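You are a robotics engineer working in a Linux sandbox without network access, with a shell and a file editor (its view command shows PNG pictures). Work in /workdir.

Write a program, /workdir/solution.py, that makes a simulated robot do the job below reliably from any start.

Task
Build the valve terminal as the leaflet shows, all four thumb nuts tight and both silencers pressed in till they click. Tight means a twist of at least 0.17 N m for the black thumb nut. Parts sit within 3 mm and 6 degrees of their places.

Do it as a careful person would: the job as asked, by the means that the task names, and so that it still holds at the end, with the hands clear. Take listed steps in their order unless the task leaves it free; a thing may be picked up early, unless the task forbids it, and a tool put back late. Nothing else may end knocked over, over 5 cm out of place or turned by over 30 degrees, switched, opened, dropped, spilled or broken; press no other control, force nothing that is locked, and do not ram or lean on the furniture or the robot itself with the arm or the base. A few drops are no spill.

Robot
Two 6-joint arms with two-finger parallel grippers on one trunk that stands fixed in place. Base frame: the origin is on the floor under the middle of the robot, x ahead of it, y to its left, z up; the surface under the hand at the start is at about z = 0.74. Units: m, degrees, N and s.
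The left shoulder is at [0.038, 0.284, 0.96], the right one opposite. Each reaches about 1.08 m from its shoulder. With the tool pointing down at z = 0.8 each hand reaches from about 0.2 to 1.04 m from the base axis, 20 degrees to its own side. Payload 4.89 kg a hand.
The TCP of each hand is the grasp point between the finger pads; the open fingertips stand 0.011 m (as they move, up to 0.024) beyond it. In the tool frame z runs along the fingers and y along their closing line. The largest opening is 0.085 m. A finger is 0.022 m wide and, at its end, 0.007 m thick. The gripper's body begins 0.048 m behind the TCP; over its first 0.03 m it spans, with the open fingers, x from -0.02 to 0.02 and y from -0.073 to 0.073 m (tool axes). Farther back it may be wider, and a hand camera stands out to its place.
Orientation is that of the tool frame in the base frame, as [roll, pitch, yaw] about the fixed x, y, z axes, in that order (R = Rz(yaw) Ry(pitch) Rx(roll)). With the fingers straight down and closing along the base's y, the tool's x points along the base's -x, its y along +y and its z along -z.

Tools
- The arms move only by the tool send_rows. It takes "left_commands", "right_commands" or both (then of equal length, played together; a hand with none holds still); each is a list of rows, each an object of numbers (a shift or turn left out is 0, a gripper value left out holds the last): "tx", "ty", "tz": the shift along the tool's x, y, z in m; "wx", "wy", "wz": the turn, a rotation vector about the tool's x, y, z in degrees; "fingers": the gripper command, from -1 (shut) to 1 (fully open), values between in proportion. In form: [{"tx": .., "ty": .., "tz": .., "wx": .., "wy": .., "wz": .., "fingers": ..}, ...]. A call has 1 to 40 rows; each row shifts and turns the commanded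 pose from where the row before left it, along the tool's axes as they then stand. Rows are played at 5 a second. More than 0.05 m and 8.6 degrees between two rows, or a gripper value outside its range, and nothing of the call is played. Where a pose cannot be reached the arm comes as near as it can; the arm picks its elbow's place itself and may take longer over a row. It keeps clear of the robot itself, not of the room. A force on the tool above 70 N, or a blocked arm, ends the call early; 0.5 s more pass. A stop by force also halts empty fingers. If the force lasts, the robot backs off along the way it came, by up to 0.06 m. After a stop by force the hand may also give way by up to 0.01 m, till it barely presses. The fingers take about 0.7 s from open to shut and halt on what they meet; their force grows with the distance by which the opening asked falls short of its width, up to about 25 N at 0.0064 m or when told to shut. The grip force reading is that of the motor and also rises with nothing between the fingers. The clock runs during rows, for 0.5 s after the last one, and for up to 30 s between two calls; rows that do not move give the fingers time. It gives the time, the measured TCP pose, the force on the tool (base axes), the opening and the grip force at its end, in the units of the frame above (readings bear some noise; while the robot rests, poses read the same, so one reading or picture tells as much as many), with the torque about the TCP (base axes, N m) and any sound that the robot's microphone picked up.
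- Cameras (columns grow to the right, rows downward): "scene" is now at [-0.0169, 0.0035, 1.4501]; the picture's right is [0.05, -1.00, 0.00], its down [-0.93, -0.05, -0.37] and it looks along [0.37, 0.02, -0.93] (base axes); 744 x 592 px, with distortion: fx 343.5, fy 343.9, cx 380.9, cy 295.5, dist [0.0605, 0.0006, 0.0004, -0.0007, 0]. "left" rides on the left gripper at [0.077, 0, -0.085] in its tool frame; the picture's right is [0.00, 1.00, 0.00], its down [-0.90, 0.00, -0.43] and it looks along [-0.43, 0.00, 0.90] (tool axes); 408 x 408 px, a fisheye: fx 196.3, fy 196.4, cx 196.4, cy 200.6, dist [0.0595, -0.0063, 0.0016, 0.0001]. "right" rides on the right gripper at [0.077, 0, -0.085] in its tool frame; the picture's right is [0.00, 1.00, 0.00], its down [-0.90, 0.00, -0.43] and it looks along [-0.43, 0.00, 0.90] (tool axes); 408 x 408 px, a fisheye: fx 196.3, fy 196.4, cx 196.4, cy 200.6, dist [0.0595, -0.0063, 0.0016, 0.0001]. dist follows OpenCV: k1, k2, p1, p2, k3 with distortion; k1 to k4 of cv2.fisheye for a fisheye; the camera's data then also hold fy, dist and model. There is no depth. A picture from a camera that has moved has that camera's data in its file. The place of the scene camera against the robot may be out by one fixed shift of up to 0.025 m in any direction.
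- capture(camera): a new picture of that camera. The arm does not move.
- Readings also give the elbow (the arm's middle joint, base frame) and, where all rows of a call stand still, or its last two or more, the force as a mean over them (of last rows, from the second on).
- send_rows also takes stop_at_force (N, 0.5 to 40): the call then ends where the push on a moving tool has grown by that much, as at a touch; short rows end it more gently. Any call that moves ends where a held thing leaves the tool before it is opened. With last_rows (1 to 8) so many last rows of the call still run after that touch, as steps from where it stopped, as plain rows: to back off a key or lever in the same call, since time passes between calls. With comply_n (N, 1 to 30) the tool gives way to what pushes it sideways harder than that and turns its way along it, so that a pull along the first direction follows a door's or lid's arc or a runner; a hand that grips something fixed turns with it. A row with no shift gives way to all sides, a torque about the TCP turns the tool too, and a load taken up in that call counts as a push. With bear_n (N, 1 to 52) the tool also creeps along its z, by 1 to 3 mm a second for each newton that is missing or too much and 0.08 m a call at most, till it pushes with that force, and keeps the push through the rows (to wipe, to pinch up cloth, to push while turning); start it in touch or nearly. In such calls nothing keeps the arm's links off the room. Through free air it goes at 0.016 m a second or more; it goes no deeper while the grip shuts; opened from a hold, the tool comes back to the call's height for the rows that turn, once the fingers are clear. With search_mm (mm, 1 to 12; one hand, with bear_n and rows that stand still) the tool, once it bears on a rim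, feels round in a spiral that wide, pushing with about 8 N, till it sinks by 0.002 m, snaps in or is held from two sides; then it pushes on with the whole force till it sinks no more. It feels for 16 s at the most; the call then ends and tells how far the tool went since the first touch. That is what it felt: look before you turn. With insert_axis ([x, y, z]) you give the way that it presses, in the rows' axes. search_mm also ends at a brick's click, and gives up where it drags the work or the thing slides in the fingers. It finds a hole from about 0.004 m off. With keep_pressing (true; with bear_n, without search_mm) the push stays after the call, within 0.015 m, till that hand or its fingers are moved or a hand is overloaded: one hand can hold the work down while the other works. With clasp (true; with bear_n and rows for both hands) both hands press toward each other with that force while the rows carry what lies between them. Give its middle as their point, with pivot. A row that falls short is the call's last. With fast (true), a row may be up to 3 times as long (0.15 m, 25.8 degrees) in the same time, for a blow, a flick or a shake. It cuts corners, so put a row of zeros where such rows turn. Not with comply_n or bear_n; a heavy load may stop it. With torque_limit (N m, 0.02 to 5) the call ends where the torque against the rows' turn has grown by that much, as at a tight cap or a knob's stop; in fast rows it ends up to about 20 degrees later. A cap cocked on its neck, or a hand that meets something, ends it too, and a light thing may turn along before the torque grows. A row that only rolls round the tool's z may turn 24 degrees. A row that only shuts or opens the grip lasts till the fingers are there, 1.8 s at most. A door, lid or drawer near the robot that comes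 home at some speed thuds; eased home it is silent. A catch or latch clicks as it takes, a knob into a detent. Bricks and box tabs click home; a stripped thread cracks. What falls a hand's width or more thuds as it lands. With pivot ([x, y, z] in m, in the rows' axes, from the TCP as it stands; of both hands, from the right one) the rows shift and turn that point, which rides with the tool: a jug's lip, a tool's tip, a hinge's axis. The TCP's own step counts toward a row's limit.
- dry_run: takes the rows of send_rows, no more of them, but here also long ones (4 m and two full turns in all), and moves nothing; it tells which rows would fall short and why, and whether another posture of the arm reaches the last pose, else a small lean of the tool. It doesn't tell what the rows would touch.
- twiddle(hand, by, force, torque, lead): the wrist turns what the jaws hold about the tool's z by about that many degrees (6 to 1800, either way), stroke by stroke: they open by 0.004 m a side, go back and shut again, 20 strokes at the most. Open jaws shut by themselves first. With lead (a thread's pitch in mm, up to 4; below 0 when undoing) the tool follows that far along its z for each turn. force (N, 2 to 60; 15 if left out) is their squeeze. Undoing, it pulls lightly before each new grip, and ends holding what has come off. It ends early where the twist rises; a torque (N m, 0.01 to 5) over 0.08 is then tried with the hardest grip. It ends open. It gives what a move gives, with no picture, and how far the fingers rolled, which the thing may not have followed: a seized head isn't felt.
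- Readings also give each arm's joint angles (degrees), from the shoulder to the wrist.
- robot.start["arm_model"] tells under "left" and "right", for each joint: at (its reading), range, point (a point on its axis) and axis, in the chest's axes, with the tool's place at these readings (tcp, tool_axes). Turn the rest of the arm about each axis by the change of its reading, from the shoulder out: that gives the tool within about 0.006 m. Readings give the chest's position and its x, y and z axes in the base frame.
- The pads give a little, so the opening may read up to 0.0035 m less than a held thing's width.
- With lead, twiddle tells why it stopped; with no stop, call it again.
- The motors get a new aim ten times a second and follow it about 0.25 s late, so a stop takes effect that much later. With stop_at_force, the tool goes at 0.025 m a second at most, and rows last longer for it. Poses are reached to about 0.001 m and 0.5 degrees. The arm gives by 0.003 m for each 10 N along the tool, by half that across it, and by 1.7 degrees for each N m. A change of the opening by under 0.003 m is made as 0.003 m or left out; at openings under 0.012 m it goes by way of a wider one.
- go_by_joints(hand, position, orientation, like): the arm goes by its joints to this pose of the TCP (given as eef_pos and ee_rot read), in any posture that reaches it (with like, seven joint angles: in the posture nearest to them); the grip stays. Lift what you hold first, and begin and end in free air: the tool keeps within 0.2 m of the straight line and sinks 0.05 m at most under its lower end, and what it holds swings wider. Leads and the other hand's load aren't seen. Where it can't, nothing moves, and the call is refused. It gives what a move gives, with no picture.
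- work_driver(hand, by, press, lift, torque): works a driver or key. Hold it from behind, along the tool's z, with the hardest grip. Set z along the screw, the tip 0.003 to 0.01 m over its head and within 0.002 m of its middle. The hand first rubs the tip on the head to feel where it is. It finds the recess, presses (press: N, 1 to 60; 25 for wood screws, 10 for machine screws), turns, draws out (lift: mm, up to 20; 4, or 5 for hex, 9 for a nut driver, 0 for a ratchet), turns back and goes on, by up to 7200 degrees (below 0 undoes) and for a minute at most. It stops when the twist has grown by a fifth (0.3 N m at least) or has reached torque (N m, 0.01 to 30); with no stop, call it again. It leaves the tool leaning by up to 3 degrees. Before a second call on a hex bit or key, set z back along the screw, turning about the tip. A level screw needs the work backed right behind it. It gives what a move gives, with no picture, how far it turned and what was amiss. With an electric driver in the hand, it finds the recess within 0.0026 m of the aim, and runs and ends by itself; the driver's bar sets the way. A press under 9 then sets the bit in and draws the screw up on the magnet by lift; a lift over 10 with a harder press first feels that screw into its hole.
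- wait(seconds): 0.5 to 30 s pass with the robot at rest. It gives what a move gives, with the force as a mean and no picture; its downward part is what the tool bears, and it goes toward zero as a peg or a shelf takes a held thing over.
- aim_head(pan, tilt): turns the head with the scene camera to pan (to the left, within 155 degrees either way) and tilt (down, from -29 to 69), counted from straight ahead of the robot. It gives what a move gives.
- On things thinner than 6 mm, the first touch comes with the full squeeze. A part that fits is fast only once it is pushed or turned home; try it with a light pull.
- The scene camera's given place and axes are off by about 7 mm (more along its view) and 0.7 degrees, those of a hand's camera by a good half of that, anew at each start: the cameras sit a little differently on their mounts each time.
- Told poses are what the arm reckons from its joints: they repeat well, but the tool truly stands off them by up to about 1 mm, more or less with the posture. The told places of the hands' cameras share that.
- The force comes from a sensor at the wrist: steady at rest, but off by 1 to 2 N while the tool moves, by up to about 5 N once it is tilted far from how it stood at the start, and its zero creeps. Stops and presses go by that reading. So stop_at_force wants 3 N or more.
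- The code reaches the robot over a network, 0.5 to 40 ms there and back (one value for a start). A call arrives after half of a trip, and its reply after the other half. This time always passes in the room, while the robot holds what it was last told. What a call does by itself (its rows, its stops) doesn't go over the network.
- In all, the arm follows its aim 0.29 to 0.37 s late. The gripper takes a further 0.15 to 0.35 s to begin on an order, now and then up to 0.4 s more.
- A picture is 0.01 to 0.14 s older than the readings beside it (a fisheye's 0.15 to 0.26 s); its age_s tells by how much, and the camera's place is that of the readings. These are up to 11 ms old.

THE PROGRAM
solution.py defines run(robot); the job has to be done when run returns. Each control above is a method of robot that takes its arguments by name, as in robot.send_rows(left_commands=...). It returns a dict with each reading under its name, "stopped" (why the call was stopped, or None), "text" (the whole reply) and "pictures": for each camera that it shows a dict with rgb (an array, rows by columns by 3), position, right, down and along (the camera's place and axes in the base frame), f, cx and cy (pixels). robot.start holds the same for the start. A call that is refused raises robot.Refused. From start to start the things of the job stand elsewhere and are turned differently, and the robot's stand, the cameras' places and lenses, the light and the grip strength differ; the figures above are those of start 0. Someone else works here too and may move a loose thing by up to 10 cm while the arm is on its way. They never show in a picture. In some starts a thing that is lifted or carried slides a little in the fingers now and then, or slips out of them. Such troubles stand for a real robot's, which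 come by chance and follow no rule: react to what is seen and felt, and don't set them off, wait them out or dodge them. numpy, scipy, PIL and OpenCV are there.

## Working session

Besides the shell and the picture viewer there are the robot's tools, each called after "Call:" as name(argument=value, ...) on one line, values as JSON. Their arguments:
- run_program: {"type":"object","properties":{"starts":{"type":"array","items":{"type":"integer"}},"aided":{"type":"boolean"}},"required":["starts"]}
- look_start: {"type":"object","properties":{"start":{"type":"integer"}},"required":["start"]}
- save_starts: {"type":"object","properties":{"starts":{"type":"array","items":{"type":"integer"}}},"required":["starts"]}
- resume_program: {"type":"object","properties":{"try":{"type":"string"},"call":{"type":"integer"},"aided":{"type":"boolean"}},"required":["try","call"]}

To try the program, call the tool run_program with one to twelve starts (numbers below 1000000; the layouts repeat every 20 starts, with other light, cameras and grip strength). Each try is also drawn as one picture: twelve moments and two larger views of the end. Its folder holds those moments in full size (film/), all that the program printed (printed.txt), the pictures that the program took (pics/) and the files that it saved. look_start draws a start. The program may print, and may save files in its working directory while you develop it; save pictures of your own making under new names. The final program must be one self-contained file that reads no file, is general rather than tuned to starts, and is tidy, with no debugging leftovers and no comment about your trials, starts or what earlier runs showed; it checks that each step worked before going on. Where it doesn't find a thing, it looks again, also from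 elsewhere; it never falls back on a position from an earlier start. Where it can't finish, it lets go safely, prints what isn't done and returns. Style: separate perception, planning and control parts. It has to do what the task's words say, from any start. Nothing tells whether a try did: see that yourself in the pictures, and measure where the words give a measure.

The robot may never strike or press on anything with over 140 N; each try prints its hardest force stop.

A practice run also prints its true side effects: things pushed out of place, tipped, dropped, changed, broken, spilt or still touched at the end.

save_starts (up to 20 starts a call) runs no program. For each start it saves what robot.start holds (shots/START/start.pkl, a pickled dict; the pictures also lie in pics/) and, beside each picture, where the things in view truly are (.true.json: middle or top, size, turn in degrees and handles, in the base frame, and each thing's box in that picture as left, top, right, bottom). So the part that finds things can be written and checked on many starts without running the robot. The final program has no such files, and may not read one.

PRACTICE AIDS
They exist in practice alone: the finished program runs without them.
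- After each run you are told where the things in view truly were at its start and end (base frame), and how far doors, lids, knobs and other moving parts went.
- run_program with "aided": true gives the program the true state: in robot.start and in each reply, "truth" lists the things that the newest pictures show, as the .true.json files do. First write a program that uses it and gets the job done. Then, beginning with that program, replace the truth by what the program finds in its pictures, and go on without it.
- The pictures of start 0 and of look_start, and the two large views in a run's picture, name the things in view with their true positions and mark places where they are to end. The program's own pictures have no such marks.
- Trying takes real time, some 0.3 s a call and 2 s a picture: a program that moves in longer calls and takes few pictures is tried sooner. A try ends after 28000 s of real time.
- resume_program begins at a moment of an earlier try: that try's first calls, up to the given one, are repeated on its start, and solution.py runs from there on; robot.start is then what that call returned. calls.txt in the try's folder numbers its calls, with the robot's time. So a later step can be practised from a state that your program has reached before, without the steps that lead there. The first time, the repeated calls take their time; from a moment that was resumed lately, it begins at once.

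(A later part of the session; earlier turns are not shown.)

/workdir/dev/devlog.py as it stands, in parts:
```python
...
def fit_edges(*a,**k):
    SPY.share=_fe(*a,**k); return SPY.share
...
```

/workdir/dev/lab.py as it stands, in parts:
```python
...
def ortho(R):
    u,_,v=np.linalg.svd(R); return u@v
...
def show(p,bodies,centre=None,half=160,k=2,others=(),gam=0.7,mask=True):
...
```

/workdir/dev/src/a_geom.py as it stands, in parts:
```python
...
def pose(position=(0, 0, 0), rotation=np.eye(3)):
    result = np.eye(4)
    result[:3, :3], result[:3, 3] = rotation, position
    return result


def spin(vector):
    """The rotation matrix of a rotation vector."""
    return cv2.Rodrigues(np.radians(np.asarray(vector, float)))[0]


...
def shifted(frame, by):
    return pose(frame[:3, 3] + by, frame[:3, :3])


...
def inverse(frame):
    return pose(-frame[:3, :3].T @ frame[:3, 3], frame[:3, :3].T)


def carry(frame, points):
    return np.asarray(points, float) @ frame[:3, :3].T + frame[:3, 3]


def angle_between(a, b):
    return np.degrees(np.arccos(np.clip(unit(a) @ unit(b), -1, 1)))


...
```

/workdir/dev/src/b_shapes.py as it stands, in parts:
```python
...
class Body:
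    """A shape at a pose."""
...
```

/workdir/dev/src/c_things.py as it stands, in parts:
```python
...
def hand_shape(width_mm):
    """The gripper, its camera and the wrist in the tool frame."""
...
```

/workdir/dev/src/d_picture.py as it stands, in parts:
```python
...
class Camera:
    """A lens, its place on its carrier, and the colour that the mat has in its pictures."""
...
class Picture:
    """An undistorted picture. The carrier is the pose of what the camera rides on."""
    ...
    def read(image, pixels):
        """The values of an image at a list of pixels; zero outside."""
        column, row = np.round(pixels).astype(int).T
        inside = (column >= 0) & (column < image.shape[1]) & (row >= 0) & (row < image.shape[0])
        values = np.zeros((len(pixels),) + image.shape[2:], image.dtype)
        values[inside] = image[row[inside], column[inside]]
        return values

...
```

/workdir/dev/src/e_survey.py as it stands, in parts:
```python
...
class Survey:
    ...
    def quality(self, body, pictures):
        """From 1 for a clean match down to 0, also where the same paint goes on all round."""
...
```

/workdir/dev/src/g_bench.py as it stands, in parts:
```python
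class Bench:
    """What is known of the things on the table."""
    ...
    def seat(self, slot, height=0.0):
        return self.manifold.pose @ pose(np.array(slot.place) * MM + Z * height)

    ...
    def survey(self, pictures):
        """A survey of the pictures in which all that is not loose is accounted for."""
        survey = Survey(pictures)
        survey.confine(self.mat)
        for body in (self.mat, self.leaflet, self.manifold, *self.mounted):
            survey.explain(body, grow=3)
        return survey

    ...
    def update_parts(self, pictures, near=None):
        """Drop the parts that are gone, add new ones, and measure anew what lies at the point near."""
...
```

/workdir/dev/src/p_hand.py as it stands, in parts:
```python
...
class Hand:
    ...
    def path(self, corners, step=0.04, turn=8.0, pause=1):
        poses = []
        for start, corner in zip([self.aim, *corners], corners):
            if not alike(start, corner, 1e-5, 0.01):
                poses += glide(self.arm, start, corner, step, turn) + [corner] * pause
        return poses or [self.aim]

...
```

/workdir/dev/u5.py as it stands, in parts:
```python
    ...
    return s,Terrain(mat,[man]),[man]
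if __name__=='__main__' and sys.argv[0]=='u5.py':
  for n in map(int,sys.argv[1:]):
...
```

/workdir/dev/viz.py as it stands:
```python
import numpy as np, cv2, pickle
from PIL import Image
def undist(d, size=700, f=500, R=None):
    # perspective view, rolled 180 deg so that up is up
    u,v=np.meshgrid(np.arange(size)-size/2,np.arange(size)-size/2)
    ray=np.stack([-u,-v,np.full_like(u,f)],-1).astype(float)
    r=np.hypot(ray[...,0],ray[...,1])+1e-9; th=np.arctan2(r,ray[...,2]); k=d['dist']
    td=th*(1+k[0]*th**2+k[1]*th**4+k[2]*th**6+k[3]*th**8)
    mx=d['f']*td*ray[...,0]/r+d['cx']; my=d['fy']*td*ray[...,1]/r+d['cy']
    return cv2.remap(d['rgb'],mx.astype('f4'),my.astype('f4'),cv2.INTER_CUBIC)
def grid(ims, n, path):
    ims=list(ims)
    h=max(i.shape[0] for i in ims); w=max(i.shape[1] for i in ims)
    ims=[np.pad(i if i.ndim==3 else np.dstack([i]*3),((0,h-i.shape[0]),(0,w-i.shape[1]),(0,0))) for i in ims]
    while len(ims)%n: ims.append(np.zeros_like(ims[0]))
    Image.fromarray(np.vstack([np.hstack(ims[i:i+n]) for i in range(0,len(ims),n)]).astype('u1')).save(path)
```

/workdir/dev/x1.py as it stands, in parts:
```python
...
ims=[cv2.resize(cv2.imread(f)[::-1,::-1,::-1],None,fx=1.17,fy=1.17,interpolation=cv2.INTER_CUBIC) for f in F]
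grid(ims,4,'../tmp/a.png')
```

```bash
cd /workdir/runs; tail -48 017_start3/log.txt | cut -c1-190; grep calibrate 017_start3/log.txt | cut -c1-200; ls 017_start3/pics | tail -8; cat 017_start3/pics/$(ls 017_start3/pics | grep json | tail -1) | head -c 900
```

```text
 260  379.2 p45      feel False short [0.5 0.1 0.3] F [-0.8, -0.3, -0.8]
 262  385.2 p45      feel True short [0.9 0.1 6.1] F [-0.2, 0.3, 0.9]
 266  389.4 p46    track 0.46 d [0.  0.2] -0.08
 266  389.4 p46    misfit 0.5 0.4
 266  389.4 p46  == coil on the blue valve   cpu 56
 274  397.8 p48    update 2 pics, 9 loose
 274  397.8 p48    examined left 2 coil [0.488 0.235 0.767] tilt 0 q 0.75 [err [ 0.7 -0.2 -0.5] yaw -0.6 tilt 0.0/0]
 278  402.6 p48    plan left w 28 c 0.00 lean 0>0 final True [0.607 0.184 0.819]
 281  404.7 p49    confirm True q 0.76 coil [0.488 0.235 0.767] tilt 0 q 0.75 [err [ 0.6 -0.3 -0.4] yaw -1.0 tilt 0.0/0]
 286  414.0 p49    took w 0.0281 f 35.8
 290  420.0 p50    load d [0. 0. 0.] [0. 0. 0.] [err [ 0.4 -0.1 -0.1] yaw 0.0 tilt 0.1/0]
 290  420.0 p50    track 0.53 d [0.6 0.5] -0.10
 294  424.1 p51    load d [0. 0. 0.] [0. 0. 0.] [err [ 0.6 -0.1 -0.6] yaw 0.0 tilt 0.1/0]
 294  424.1 p51    track 0.51 d [ 0.  -0.1] 0.09
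 296  428.5 p51      feel False short [-0.2  0.3  0.5] F [-0.1, 0.1, -0.1]
 298  435.4 p51      feel True short [0.3 0.3 5.4] F [-0.3, -0.2, 0.8]
 303  440.1 p52    track 0.52 d [0.  0.3] -0.08
 303  440.1 p52    misfit 0.8 0.8
 303  440.1 p52  == coil on the green valve   cpu 60
 311  451.1 p54    update 2 pics, 8 loose
 311  451.1 p54    examined left 2 coil [0.435 0.117 0.766] tilt 0 q 0.76 [err [ 0.2 -0.5 -0.7] yaw 0.3 tilt 0.0/0]
 316  459.9 p54    plan left w 28 c 0.00 lean 0>0 final True [0.608 0.132 0.819]
 319  462.2 p55    confirm True q 0.86 coil [0.435 0.117 0.766] tilt 0 q 0.76 [err [ 0.3 -0.5 -0.6] yaw 0.3 tilt 0.0/0]
 324  471.7 p55    took w 0.0281 f 35.8
 328  480.3 p56    load d [0. 0. 0.] [0. 0. 0.] [err [0.4 0.2 2.3] yaw 0.1 tilt 0.1/3]
 328  480.3 p56    track 0.45 d [-1.2 -1.2] 0.21
 332  484.4 p57    load d [0. 0. 0.] [0. 0. 0.] [err [ 0.7 -0.1  1.4] yaw 0.1 tilt 0.1/3]
 332  484.4 p57    track 0.43 d [0.4 0.1] -0.05
 334  488.0 p57      feel True short [0.8 0.2 5. ] F [1.2, -1.3, -1.8]
 337  493.7 p57      feel False short [0.2 0.3 0.5] F [-0.4, -0.4, -0.6]
 339  497.4 p57      feel True short [-0.6 -0.1 20.2] F [-3.8, 0.1, 1.1]
 340  499.0 p57      feel True short [-0.7 -0.1 20.2] F [-1.3, 0.2, 0.5]
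 343  503.1 p57      feel True short [-0.7 -0.5 20. ] F [-4.3, 0.6, 0.6]
 346  507.0 p57      feel True short [-0.4 -0.4 20.1] F [-4.1, -0.1, 0.7]
 350  512.2 p57      feel True short [-0.6 -0.1 20.3] F [-4.5, 0.2, 0.9]
 353  516.5 p57      feel True short [-0.4  0.1 20.3] F [-4.4, 0.1, 0.4]
 357  520.7 p58    track 0.42 d [0.1 0.5] 0.02
 357  520.7 p58    misfit 9.7 2.8
 357  520.7 p58  SETBACK the coil does not sit at its place
 358  524.1 p58  search_near [0.608 0.132 0.918]
 373  558.0 p61    track 0.32 d [ 0.4 -0.1] -0.22
 373  558.0 p61    update 3 pics, 8 loose
 381  570.5 p63    update 2 pics, 8 loose
 381  570.5 p63  SETBACK the coil is no longer where it was seen
 382  584.5 p63  search_near [0.615 0.133 0.847]
 395  604.0 p66    track 0.29 d [0. 0.] 0.00
 395  604.0 p66    track 0.28 d [0. 0.] 0.00
 395  604.0 p66    update 3 pics, 8 loose
  29   41.2 p5   calibrate 5 share 0.59 mount [1.5 4.4 4.2] [ 0.09 -0.38  0.27] [err [ 0.5 -0.1 -0.1] yaw -0.2 tilt 0.0/0]
  52   73.7 p10  calibrate 5 share 0.63 mount [-3.  -1.2  3.7] [-0.09  0.19  0.01] [err [-0.2  0.1 -0.1] yaw -0.1 tilt 0.0/0]
424_left.json
424_left.png
430_left.json
430_left.png
434_left.json
434_left.png
439_left.json
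439_left.png
{"position": [0.6982, 0.2951, 0.9273], "right": [0.4985, -0.8669, -0.002], "down": [-0.3302, -0.192, 0.9241], "along": [-0.8015, -0.46, -0.3821], "f": 196.3, "cx": 196.4, "cy": 200.6, "fy": 196.4, "dist": [0.0595, -0.0063, 0.0016, 0.0001], "model": "fisheye", "age_s": 0.21}
```

```bash
cd /workdir/dev; cat lab.py; awk '/== thumb nut on the orange/,0' ../runs/017_start0/log.txt | grep -v "update\|feel" | cut -c1-170 | head -70
```

```text
import os,glob,pickle,time,sys
for m in sorted(glob.glob('/workdir/dev/src/*.py')):
    exec(compile(open(m).read(),m,'exec'))
from viz import grid
np.set_printoptions(precision=3,suppress=True,linewidth=200)
STARTS=(0,3,4,6,9,10,11,12,14,15,18,19)
def tool_of(r,h): return pose(r[h+'_eef_pos'],Rotation.from_euler('xyz',r[h+'_ee_rot'],degrees=True).as_matrix())
def ortho(R):
    u,_,v=np.linalg.svd(R); return u@v
class Data:
    def __init__(s,n):
        s.n=n; s.D=pickle.load(open(glob.glob(f'/workdir/runs/01[23]_start{n}/data.pkl')[0],'rb')); s.S=s.D['shots']; s.cams={}
        for x in s.S: 
            if x['cam'] not in s.cams: s.cams[x['cam']]=Camera(x,np.eye(4) if x['cam']=='scene' else CAMERA_MOUNT)
        T=s.D['truth']; get=lambda n:([t for t in T if t['name']==n]+[None])[0]
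        fr=lambda t,z: t and pose((*t['centre'][:2],z),spin(Z*t['yaw']))
        s.M=fr(get('valve manifold'),0.79); s.B=fr(get('valve terminal board'),0.752); s.L=fr(get('valve terminal leaflet'),0.74); s.parts=s.D['parts']
        f=f'/workdir/tmp/cal{n}.pkl'
        if os.path.exists(f):
            c=pickle.load(open(f,'rb')); s.Mfit=c['M']; s.B=c.get('B',s.B); s.L=c.get('L',s.L)
            for h in HANDS: s.cams[h].mount=c[h]
            for h,t in c.get('teal',{}).items(): s.cams[h].teal=t
    def pic(s,x):
        h=x['cam']
        if h=='scene': return Picture(x['rgb'],s.cams[h],pose(x['position'],ortho(np.stack([x['right'],x['down'],x['along']],1))))
        return Picture(x['rgb'],s.cams[h],tool_of(x['read'],h),hand_shape(round(x['read'][h+'_width']*1000)))
    def pics(s,tag,h=None): return [s.pic(x) for x in s.S if x['tag']==tag and h in(None,x['cam'])]
def show(p,bodies,centre=None,half=160,k=2,others=(),gam=0.7,mask=True):
    c=np.round(p.project(bodies[0].middle if centre is None else centre)).astype(int)-half
    im=p.rgb.clip(0,255).copy()
    if mask: im[~p.clear]=im[~p.clear]*0.7+np.array([50,0,50])
    im=cv2.warpAffine(im,np.array([[k,0,-c[0]*k],[0,k,-c[1]*k]],float),(int(2*half*k),)*2,flags=cv2.INTER_CUBIC).clip(0,255)
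    im=(255*(im/255)**gam).astype('u1')
    for b in bodies:
        for q in np.round((p.project(visible_edges(b,p,others)[0])-c)*k).astype(int): cv2.circle(im,tuple(map(int,q)),0,(255,255,0),-1)
    return im[::-1,::-1]
def shape_of(name):
    return valve_shape(name.split()[0]) if 'valve' in name else PLATE if 'plate' in name else COIL if 'coil' in name else NUT if 'nut' in name else SILENCER
def true_body(t):
    sh=shape_of(t['name']); R=spin(Z*t['yaw']); return Body(sh,pose(np.array(t['centre'])-R@sh.middle,R))
1076 1610.2 p127 == thumb nut on the orange valve   cpu 148
1084 1618.5 p129   examined left 2 thumb nut [ 0.245 -0.265  0.759] tilt 0 q 0.87 [err [-0.4  0.2 -0.1] yaw -17.5 tilt 0.0/0]
1088 1624.3 p129   plan left w 25 c 0.00 lean 0>0 final True [0.39  0.042 0.849]
1091 1626.3 p130   confirm True q 0.97 thumb nut [ 0.245 -0.265  0.759] tilt 0 q 0.87 [err [-0.4  0.2 -0. ] yaw -17.5 tilt 0.0/0]
1096 1635.8 p130   took w 0.0243 f 24.9
1098 1637.5 p130       ! send_rows ['stopped in row 6 (left hand): the held thing left the tool; the commanded pose is now the measured one']
1098 1637.5 p130 SETBACK the thumb nut slipped out of the fingers
1099 1640.5 p130 search_near [ 0.249 -0.255  0.89 ]
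1127 1671.8 p137   examined left 4 thumb nut [ 0.245 -0.264  0.764] tilt 90 q 0.84 [err [-0.2  0.1 -1.1] yaw -178.8 tilt 90.0/90]
1131 1677.3 p137   plan left w 25 c 0.00 lean 15>15 final False [ 0.326 -0.184  0.764]
1134 1679.8 p138   confirm True q 0.89 thumb nut [ 0.245 -0.264  0.764] tilt 90 q 0.84 [err [-0.1  0.1 -1.2] yaw -179.2 tilt 90.0/90]
1139 1689.2 p138   took w 0.0243 f 25.0
1145 1699.0 p138   set down
1162 1718.4 p142   examined left 4 thumb nut [ 0.323 -0.189  0.764] tilt 90 q 0.83 [err [-0.1  0.6 -0.4] yaw 179.6 tilt 90.0/90]
1170 1729.5 p142   plan left w 25 c 0.00 lean 15>15 final False [ 0.326 -0.184  0.764]
1173 1732.1 p143   confirm True q 0.95 thumb nut [ 0.323 -0.189  0.764] tilt 90 q 0.83 [err [-0.1  0.6 -0.3] yaw 179.7 tilt 90.0/90]
1178 1741.6 p143   took w 0.024 f 24.5
1184 1750.8 p143   set down
1201 1769.2 p147   examined left 4 thumb nut [ 0.322 -0.191  0.764] tilt 90 q 0.84 [err [ 0.1  0.2 -0.1] yaw 179.9 tilt 90.0/90]
1209 1779.7 p147   plan left w 25 c 0.00 lean 15>15 final False [ 0.326 -0.184  0.764]
1212 1782.3 p148   confirm True q 0.92 thumb nut [ 0.322 -0.191  0.764] tilt 90 q 0.84 [err [ 0.1  0.2 -0.2] yaw 179.7 tilt 90.0/90]
1217 1791.8 p148   took w 0.024 f 25.2
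1223 1800.7 p148   set down
1240 1819.1 p152   examined left 4 thumb nut [ 0.323 -0.19   0.764] tilt 90 q 0.82 [err [ 0.8  0.2 -0.2] yaw 179.7 tilt 90.0/90]
1248 1831.5 p152   plan left w 25 c 0.00 lean 15>15 final False [ 0.326 -0.184  0.764]
1251 1834.1 p153   confirm True q 0.92 thumb nut [ 0.323 -0.19   0.764] tilt 90 q 0.82 [err [ 0.8  0.3 -0.2] yaw 179.7 tilt 90.0/90]
1256 1843.7 p153   took w 0.024 f 24.8
1262 1852.8 p153   set down
1278 1869.8 p157   examined left 4 thumb nut [ 0.323 -0.19   0.764] tilt 90 q 0.85 [err [ 0.7  0.5 -0.5] yaw 179.4 tilt 90.0/90]
1286 1880.2 p157   plan left w 25 c 0.00 lean 15>15 final False [ 0.326 -0.184  0.764]
1289 1882.7 p158   confirm True q 0.95 thumb nut [ 0.323 -0.19   0.764] tilt 90 q 0.85 [err [ 0.7  0.4 -0.4] yaw 179.3 tilt 90.0/90]
1294 1892.3 p158   took w 0.024 f 25.1
1300 1901.3 p158   set down
1316 1918.4 p162   examined left 4 thumb nut [ 0.323 -0.19   0.764] tilt 90 q 0.84 [err [ 0.6  0.2 -0.4] yaw 179.2 tilt 90.0/90]
1324 1928.6 p162   plan left w 25 c 0.00 lean 15>15 final False [ 0.326 -0.184  0.764]
1327 1931.1 p163   confirm True q 0.93 thumb nut [ 0.323 -0.19   0.764] tilt 90 q 0.84 [err [ 0.5  0.2 -0.5] yaw 179.5 tilt 90.0/90]
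1332 1940.6 p163   took w 0.024 f 24.7
1338 1949.7 p163   set down
1355 1968.4 p167   examined left 4 thumb nut [ 0.321 -0.193  0.763] tilt 90 q 0.77 [err [-2.4 -3.3 -0.6] yaw -0.6 tilt 90.0/90]
1359 1976.1 p167   plan left w 25 c 0.33 lean 45>45 final False [ 0.322 -0.19   0.752]
1362 1978.7 p168   confirm True q 0.68 thumb nut [ 0.321 -0.193  0.763] tilt 90 q 0.77 [err [-2.4 -3.4 -0.5] yaw -0.8 tilt 90.0/90]
1367 1988.0 p168   took w 0.024 f 24.9
1373 2004.6 p168   set down
1390 2028.0 p172   examined left 4 thumb nut [ 0.323 -0.19   0.759] tilt 180 q 0.90 [err [-0.2 -0.7  0.5] yaw 145.7 tilt 180.0/180]
1390 2028.0 p172 SETBACK there is no way to take the thumb nut
1412 2064.4 p176   examined right 4 thumb nut [ 0.323 -0.19   0.76 ] tilt 180 q 0.83 [err [ 0.2 -0.9  0.6] yaw 42.8 tilt 180.0/180]
1412 2064.4 p176 SETBACK there is no way to take the thumb nut
1430 2098.1 p180   examined right 4 thumb nut [ 0.323 -0.19   0.76 ] tilt 180 q 0.81 [err [-0.  -1.   0.9] yaw 37.9 tilt 180.0/180]
1430 2098.1 p180 SETBACK there is no way to take the thumb nut
1447 2124.0 p184   examined right 4 thumb nut [ 0.323 -0.19   0.76 ] tilt 180 q 0.83 [err [ 0.  -1.   0.6] yaw 101.6 tilt 180.0/180]
1447 2124.0 p184 SETBACK there is no way to take the thumb nut
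1464 2148.1 p188   examined right 4 thumb nut [ 0.323 -0.19   0.76 ] tilt 180 q 0.78 [err [ 0.2 -1.   0.6] yaw 13.2 tilt 180.0/180]
1464 2148.1 p188 SETBACK there is no way to take the thumb nut
1482 2178.2 p192   examined right 4 thumb nut [ 0.323 -0.19   0.76 ] tilt 180 q 0.85 [err [ 0.  -0.9  0.9] yaw 101.2 tilt 180.0/180]
1482 2178.2 p192 SETBACK there is no way to take the thumb nut
1483 2184.3 p192 SETBACK the thumb nut on the orange valve could not be fitted
1487 2191.6 p192 END real 2284 cpu 245 MB 332
```

```bash
cd /workdir/dev; cat > y1.py <<'EOF'
exec(open('lab.py').read())
import json
from PIL import Image
D='/workdir/runs/017_start3/pics/'
F=sorted(glob.glob(D+'*.json')); print([os.path.basename(f) for f in F[-12:]],len(F))
mount=CAMERA_MOUNT@pose(np.array([1.5,4.4,4.2])*MM,spin([0.09,-0.38,0.27]))
cam=None
def load(f,w=0.036):
    global cam
    d=json.load(open(f)); d['rgb']=np.array(Image.open(f[:-5]+'.png').convert('RGB'))
    if cam is None: cam=Camera(d,mount)
    P=pose(d['position'],ortho(np.stack([d['right'],d['down'],d['along']],1)))
    return Picture(d['rgb'],cam,P@inverse(CAMERA_MOUNT),hand_shape(round(w*1000)))
load([f for f in F if 'left' in f][1])
P=[load(f) for f in F[-9:]]
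yaw=-90
b=Bench.__new__(Bench); b.loose=[]; b.filled={s:0 for s in LEAFLET_STEPS[:5]}
M=pose((0,0,MANIFOLD_TOP),spin(Z*yaw)); s=LEAFLET_STEPS[5]
M=shifted(M,np.array([0.608,0.132,0.819])*(1,1,0)-carry(M,np.array(s.place)*MM)*(1,1,0)); b.manifold=Body(MANIFOLD,M)
for k in range(3): print(fit_edges(b.manifold,P,b.mounted,[0.004,0.004,1e-6,1e-3,1e-3,2],reach=5))
print(b.manifold.pose)
b.mat=Body(MAT,pose((0.5,0.05,MAT_TOP),spin(Z*-90))); b.leaflet=Body(LEAFLET,pose((0.85,0,0.74),spin(Z*-90)))
if __name__=='__main__':
    hang=Body(COIL,b.seat(s,0.015))
    grid([show(p,[hang,b.manifold],half=110,k=2,others=b.mounted) for p in P],3,'../tmp/a.png')
    for Q in (P[1:4],P[4:6],P[6:9]):
        b.loose=[]; b.update_parts(Q,hang.middle)
        print([(p.kind.name,np.round(p.middle,3),round(angle_between(p.pose[:3,2],Z)),round(p.quality,2)) for p in b.loose if np.linalg.norm(p.middle-hang.middle)<0.08], 'true q',b.survey(Q).quality(hang,Q),[round(fit_edges(replace(b.manifold),[q],b.mounted,[0.002,0.002,1e-6,1e-3,1e-3,.7],reach=3),2) for q in Q])
EOF
OMP_NUM_THREADS=1 python3 y1.py; grep "furniture" ../runs/017_start3/log.txt | tail -1
```

```text
['358_left.json', '368_left.json', '372_left.json', '399_left.json', '407_left.json', '411_left.json', '416_left.json', '420_left.json', '424_left.json', '430_left.json', '434_left.json', '439_left.json'] 70
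0.3390996658148221
0.33585858585858586
0.3357281553398058
[[-0.003  1.     0.     0.583]
 [-1.    -0.003 -0.     0.08 ]
 [-0.    -0.     1.     0.789]
 [ 0.     0.     0.     1.   ]]
[('coil', array([0.615, 0.131, 0.848]), 3, np.float64(0.34))] true q 0.31692885295121687 [np.float64(0.41), np.float64(0.37), np.float64(0.45)]
[('coil', array([0.615, 0.131, 0.844]), 90, np.float64(0.49))] true q 0.46364616141509213 [np.float64(0.57), np.float64(0.45)]
[('coil', array([0.615, 0.132, 0.848]), 0, np.float64(0.37))] true q 0.30547076353544145 [np.float64(0.53), np.float64(0.36), np.float64(0.31)]
 111  134.1 p22  furniture mat [0.533 0.08 ] -90.1 leaflet [0.865 0.01 ] -82.5
```

View /workdir/tmp/a.png

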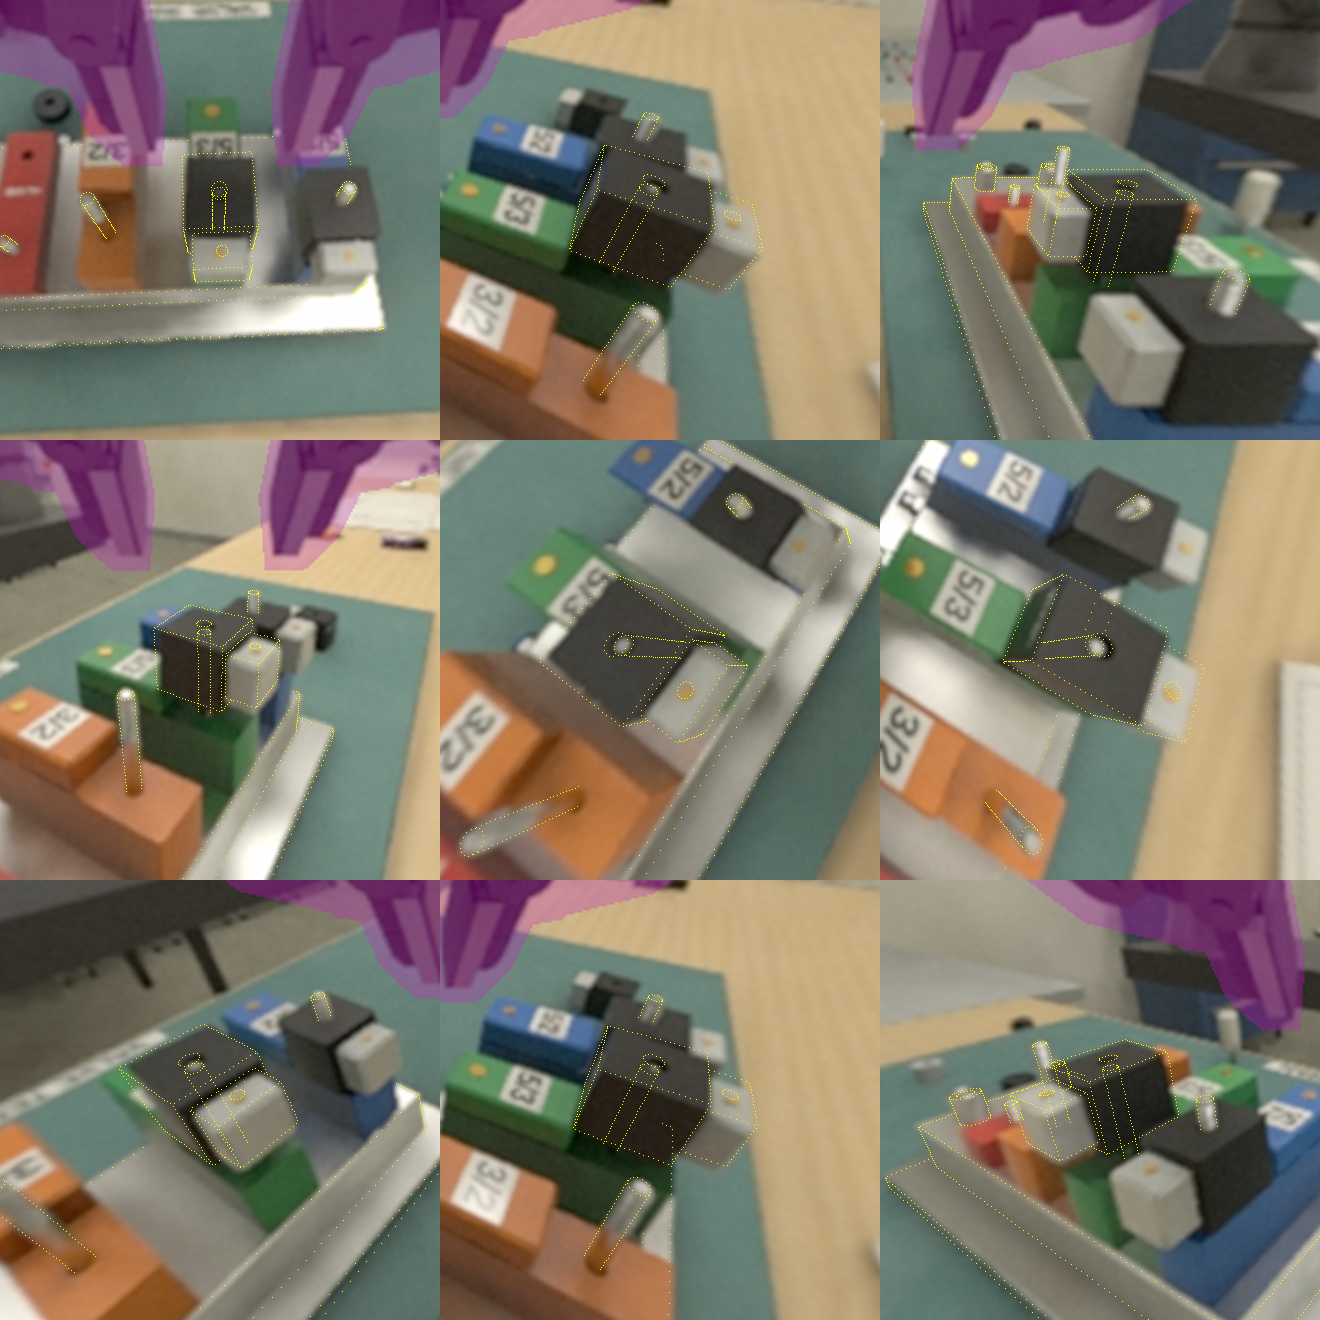

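```bash
cd /workdir/runs; grep -n -B4 -A12 "left the tool" 017_start6/log.txt | cut -c1-170 | head -60; echo; grep -h -B1 "slipped" 01[5-7]*/log.txt | cut -c1-150 | grep -v "^--" | head -70
```

```text
24- 119  175.8 p26    examined left 4 blue valve [0.632 0.339 0.753] tilt 90 q 0.85 [err [-0.1  0.2 -0.2] yaw -155.3 tilt 90.0/90]
25- 124  189.7 p26    plan left w 44 c 1.20 lean 45>45 final False [0.508 0.372 0.797]
26- 127  192.0 p27    confirm True q 0.87 blue valve [0.632 0.339 0.753] tilt 90 q 0.85 [err [-0.1  0.2 -0.2] yaw -150.0 tilt 90.0/90]
27- 132  202.2 p27    took w 0.0441 f 25.5
28: 134  206.4 p27        ! send_rows ['stopped in row 19 (left hand): the held thing left the tool; the commanded pose is now the measured one']
29- 134  206.4 p27  SETBACK the blue valve slipped out of the fingers
30- 135  209.4 p27  search_near [0.529 0.385 0.84 ]
31: 145  218.3 p29        ! send_rows ['stopped in row 6 (left hand): the held thing left the tool; the commanded pose is now the measured one']
32- 146  219.3 p29  SETBACK the arm did not get where it was sent
33- 147  222.4 p29  sweep 1
34- 231  301.4 p47  furniture mat [0.432 0.032] -89.4 leaflet [0.774 0.013] -85.8
35- 231  301.4 p47    update 18 pics, 13 loose
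36-                    green valve [0.436 0.237 0.774] tilt 0 q 0.84 [err [ 0.7  0.2 -0.1] yaw 0.1 tilt 0.0/0]
37-                    orange valve [0.462 0.299 0.774] tilt 0 q 0.75 [err [-0.2  0.3 -0.2] yaw -0.4 tilt 0.0/0]
38-                    red plate [0.335 0.027 0.76 ] tilt 0 q 0.89 [err [ 0.5  0.  -0.3] yaw -0.6 tilt 0.0/0]
39-                    coil [0.296 0.187 0.766] tilt 0 q 0.70 [err [ 0.6  0.5 -0.6] yaw -0.3 tilt 0.0/0]
40-                    coil [0.363 0.451 0.76 ] tilt 22 q 0.68 [err [-1.   0.1 -0.3] yaw 0.5 tilt 21.6/23]
41-                    coil [0.287 0.301 0.767] tilt 0 q 0.71 [err [-0.   0.4 -0.3] yaw -0.5 tilt 0.0/0]
42-                    silencer [ 0.413 -0.407  0.747] tilt 90 q 0.79 [err [-0.5 -0.4 -1.8] yaw 0.3 tilt 90.0/90]
43-                    thumb nut [ 0.324 -0.345  0.76 ] tilt 0 q 0.76 [err [-0.2  0.6  0.8] yaw 85.9 tilt 0.0/0]

1036 1447.7 p156       ! send_rows ['stopped in row 8 (left hand): the held thing left the tool; the commanded pose is now the measured one']
1036 1447.7 p156 SETBACK the coil slipped out of the fingers
 146  219.8 p27        ! send_rows ['heard: thud', 'stopped in row 10 (left hand): the held thing left the tool; the commanded pose is now the measure
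 146  219.8 p27  SETBACK the blue valve slipped out of the fingers
 440  645.4 p74        ! send_rows ['stopped in row 8 (right hand): the held thing left the tool; the commanded pose is now the measured one']
 440  645.4 p74  SETBACK the coil slipped out of the fingers
 247  373.1 p43        ! send_rows ['stopped in row 6 (left hand): the held thing left the tool; the commanded pose is now the measured one']
 247  373.1 p43  SETBACK the green valve slipped out of the fingers
 283  412.0 p49        ! send_rows ['stopped in row 4 (left hand): the held thing left the tool; the commanded pose is now the measured one']
 283  412.0 p49  SETBACK the green valve slipped out of the fingers
 549  785.0 p90        ! send_rows ['stopped in row 10 (right hand): the held thing left the tool; the commanded pose is now the measured one']
 549  785.0 p90  SETBACK the coil slipped out of the fingers
1098 1637.5 p130       ! send_rows ['stopped in row 6 (left hand): the held thing left the tool; the commanded pose is now the measured one']
1098 1637.5 p130 SETBACK the thumb nut slipped out of the fingers
 289  424.8 p50        ! send_rows ['stopped in row 8 (right hand): the held thing left the tool; the commanded pose is now the measured one']
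 289  424.8 p50  SETBACK the red plate slipped out of the fingers
 520  776.6 p84        ! send_rows ['stopped in row 5 (right hand): the held thing left the tool; the commanded pose is now the measured one']
 520  776.6 p84  SETBACK the thumb nut slipped out of the fingers
 839 1239.3 p107       ! send_rows ['heard: thud', 'stopped in row 9 (left hand): the held thing left the tool; the commanded pose is now the measured
 839 1239.3 p107 SETBACK the thumb nut slipped out of the fingers
 359  524.8 p61        ! send_rows ['stopped in row 9 (left hand): the held thing left the tool; the commanded pose is now the measured one']
 359  524.8 p61  SETBACK the coil slipped out of the fingers
 514  750.9 p86        ! send_rows ['stopped in row 12 (left hand): the held thing left the tool; the commanded pose is now the measured one']
 514  750.9 p86  SETBACK the coil slipped out of the fingers
 261  393.0 p45        ! send_rows ['stopped in row 8 (left hand): the held thing left the tool; the commanded pose is now the measured one']
 261  393.0 p45  SETBACK the red plate slipped out of the fingers
 134  206.4 p27        ! send_rows ['stopped in row 19 (left hand): the held thing left the tool; the commanded pose is now the measured one']
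 134  206.4 p27  SETBACK the blue valve slipped out of the fingers
```

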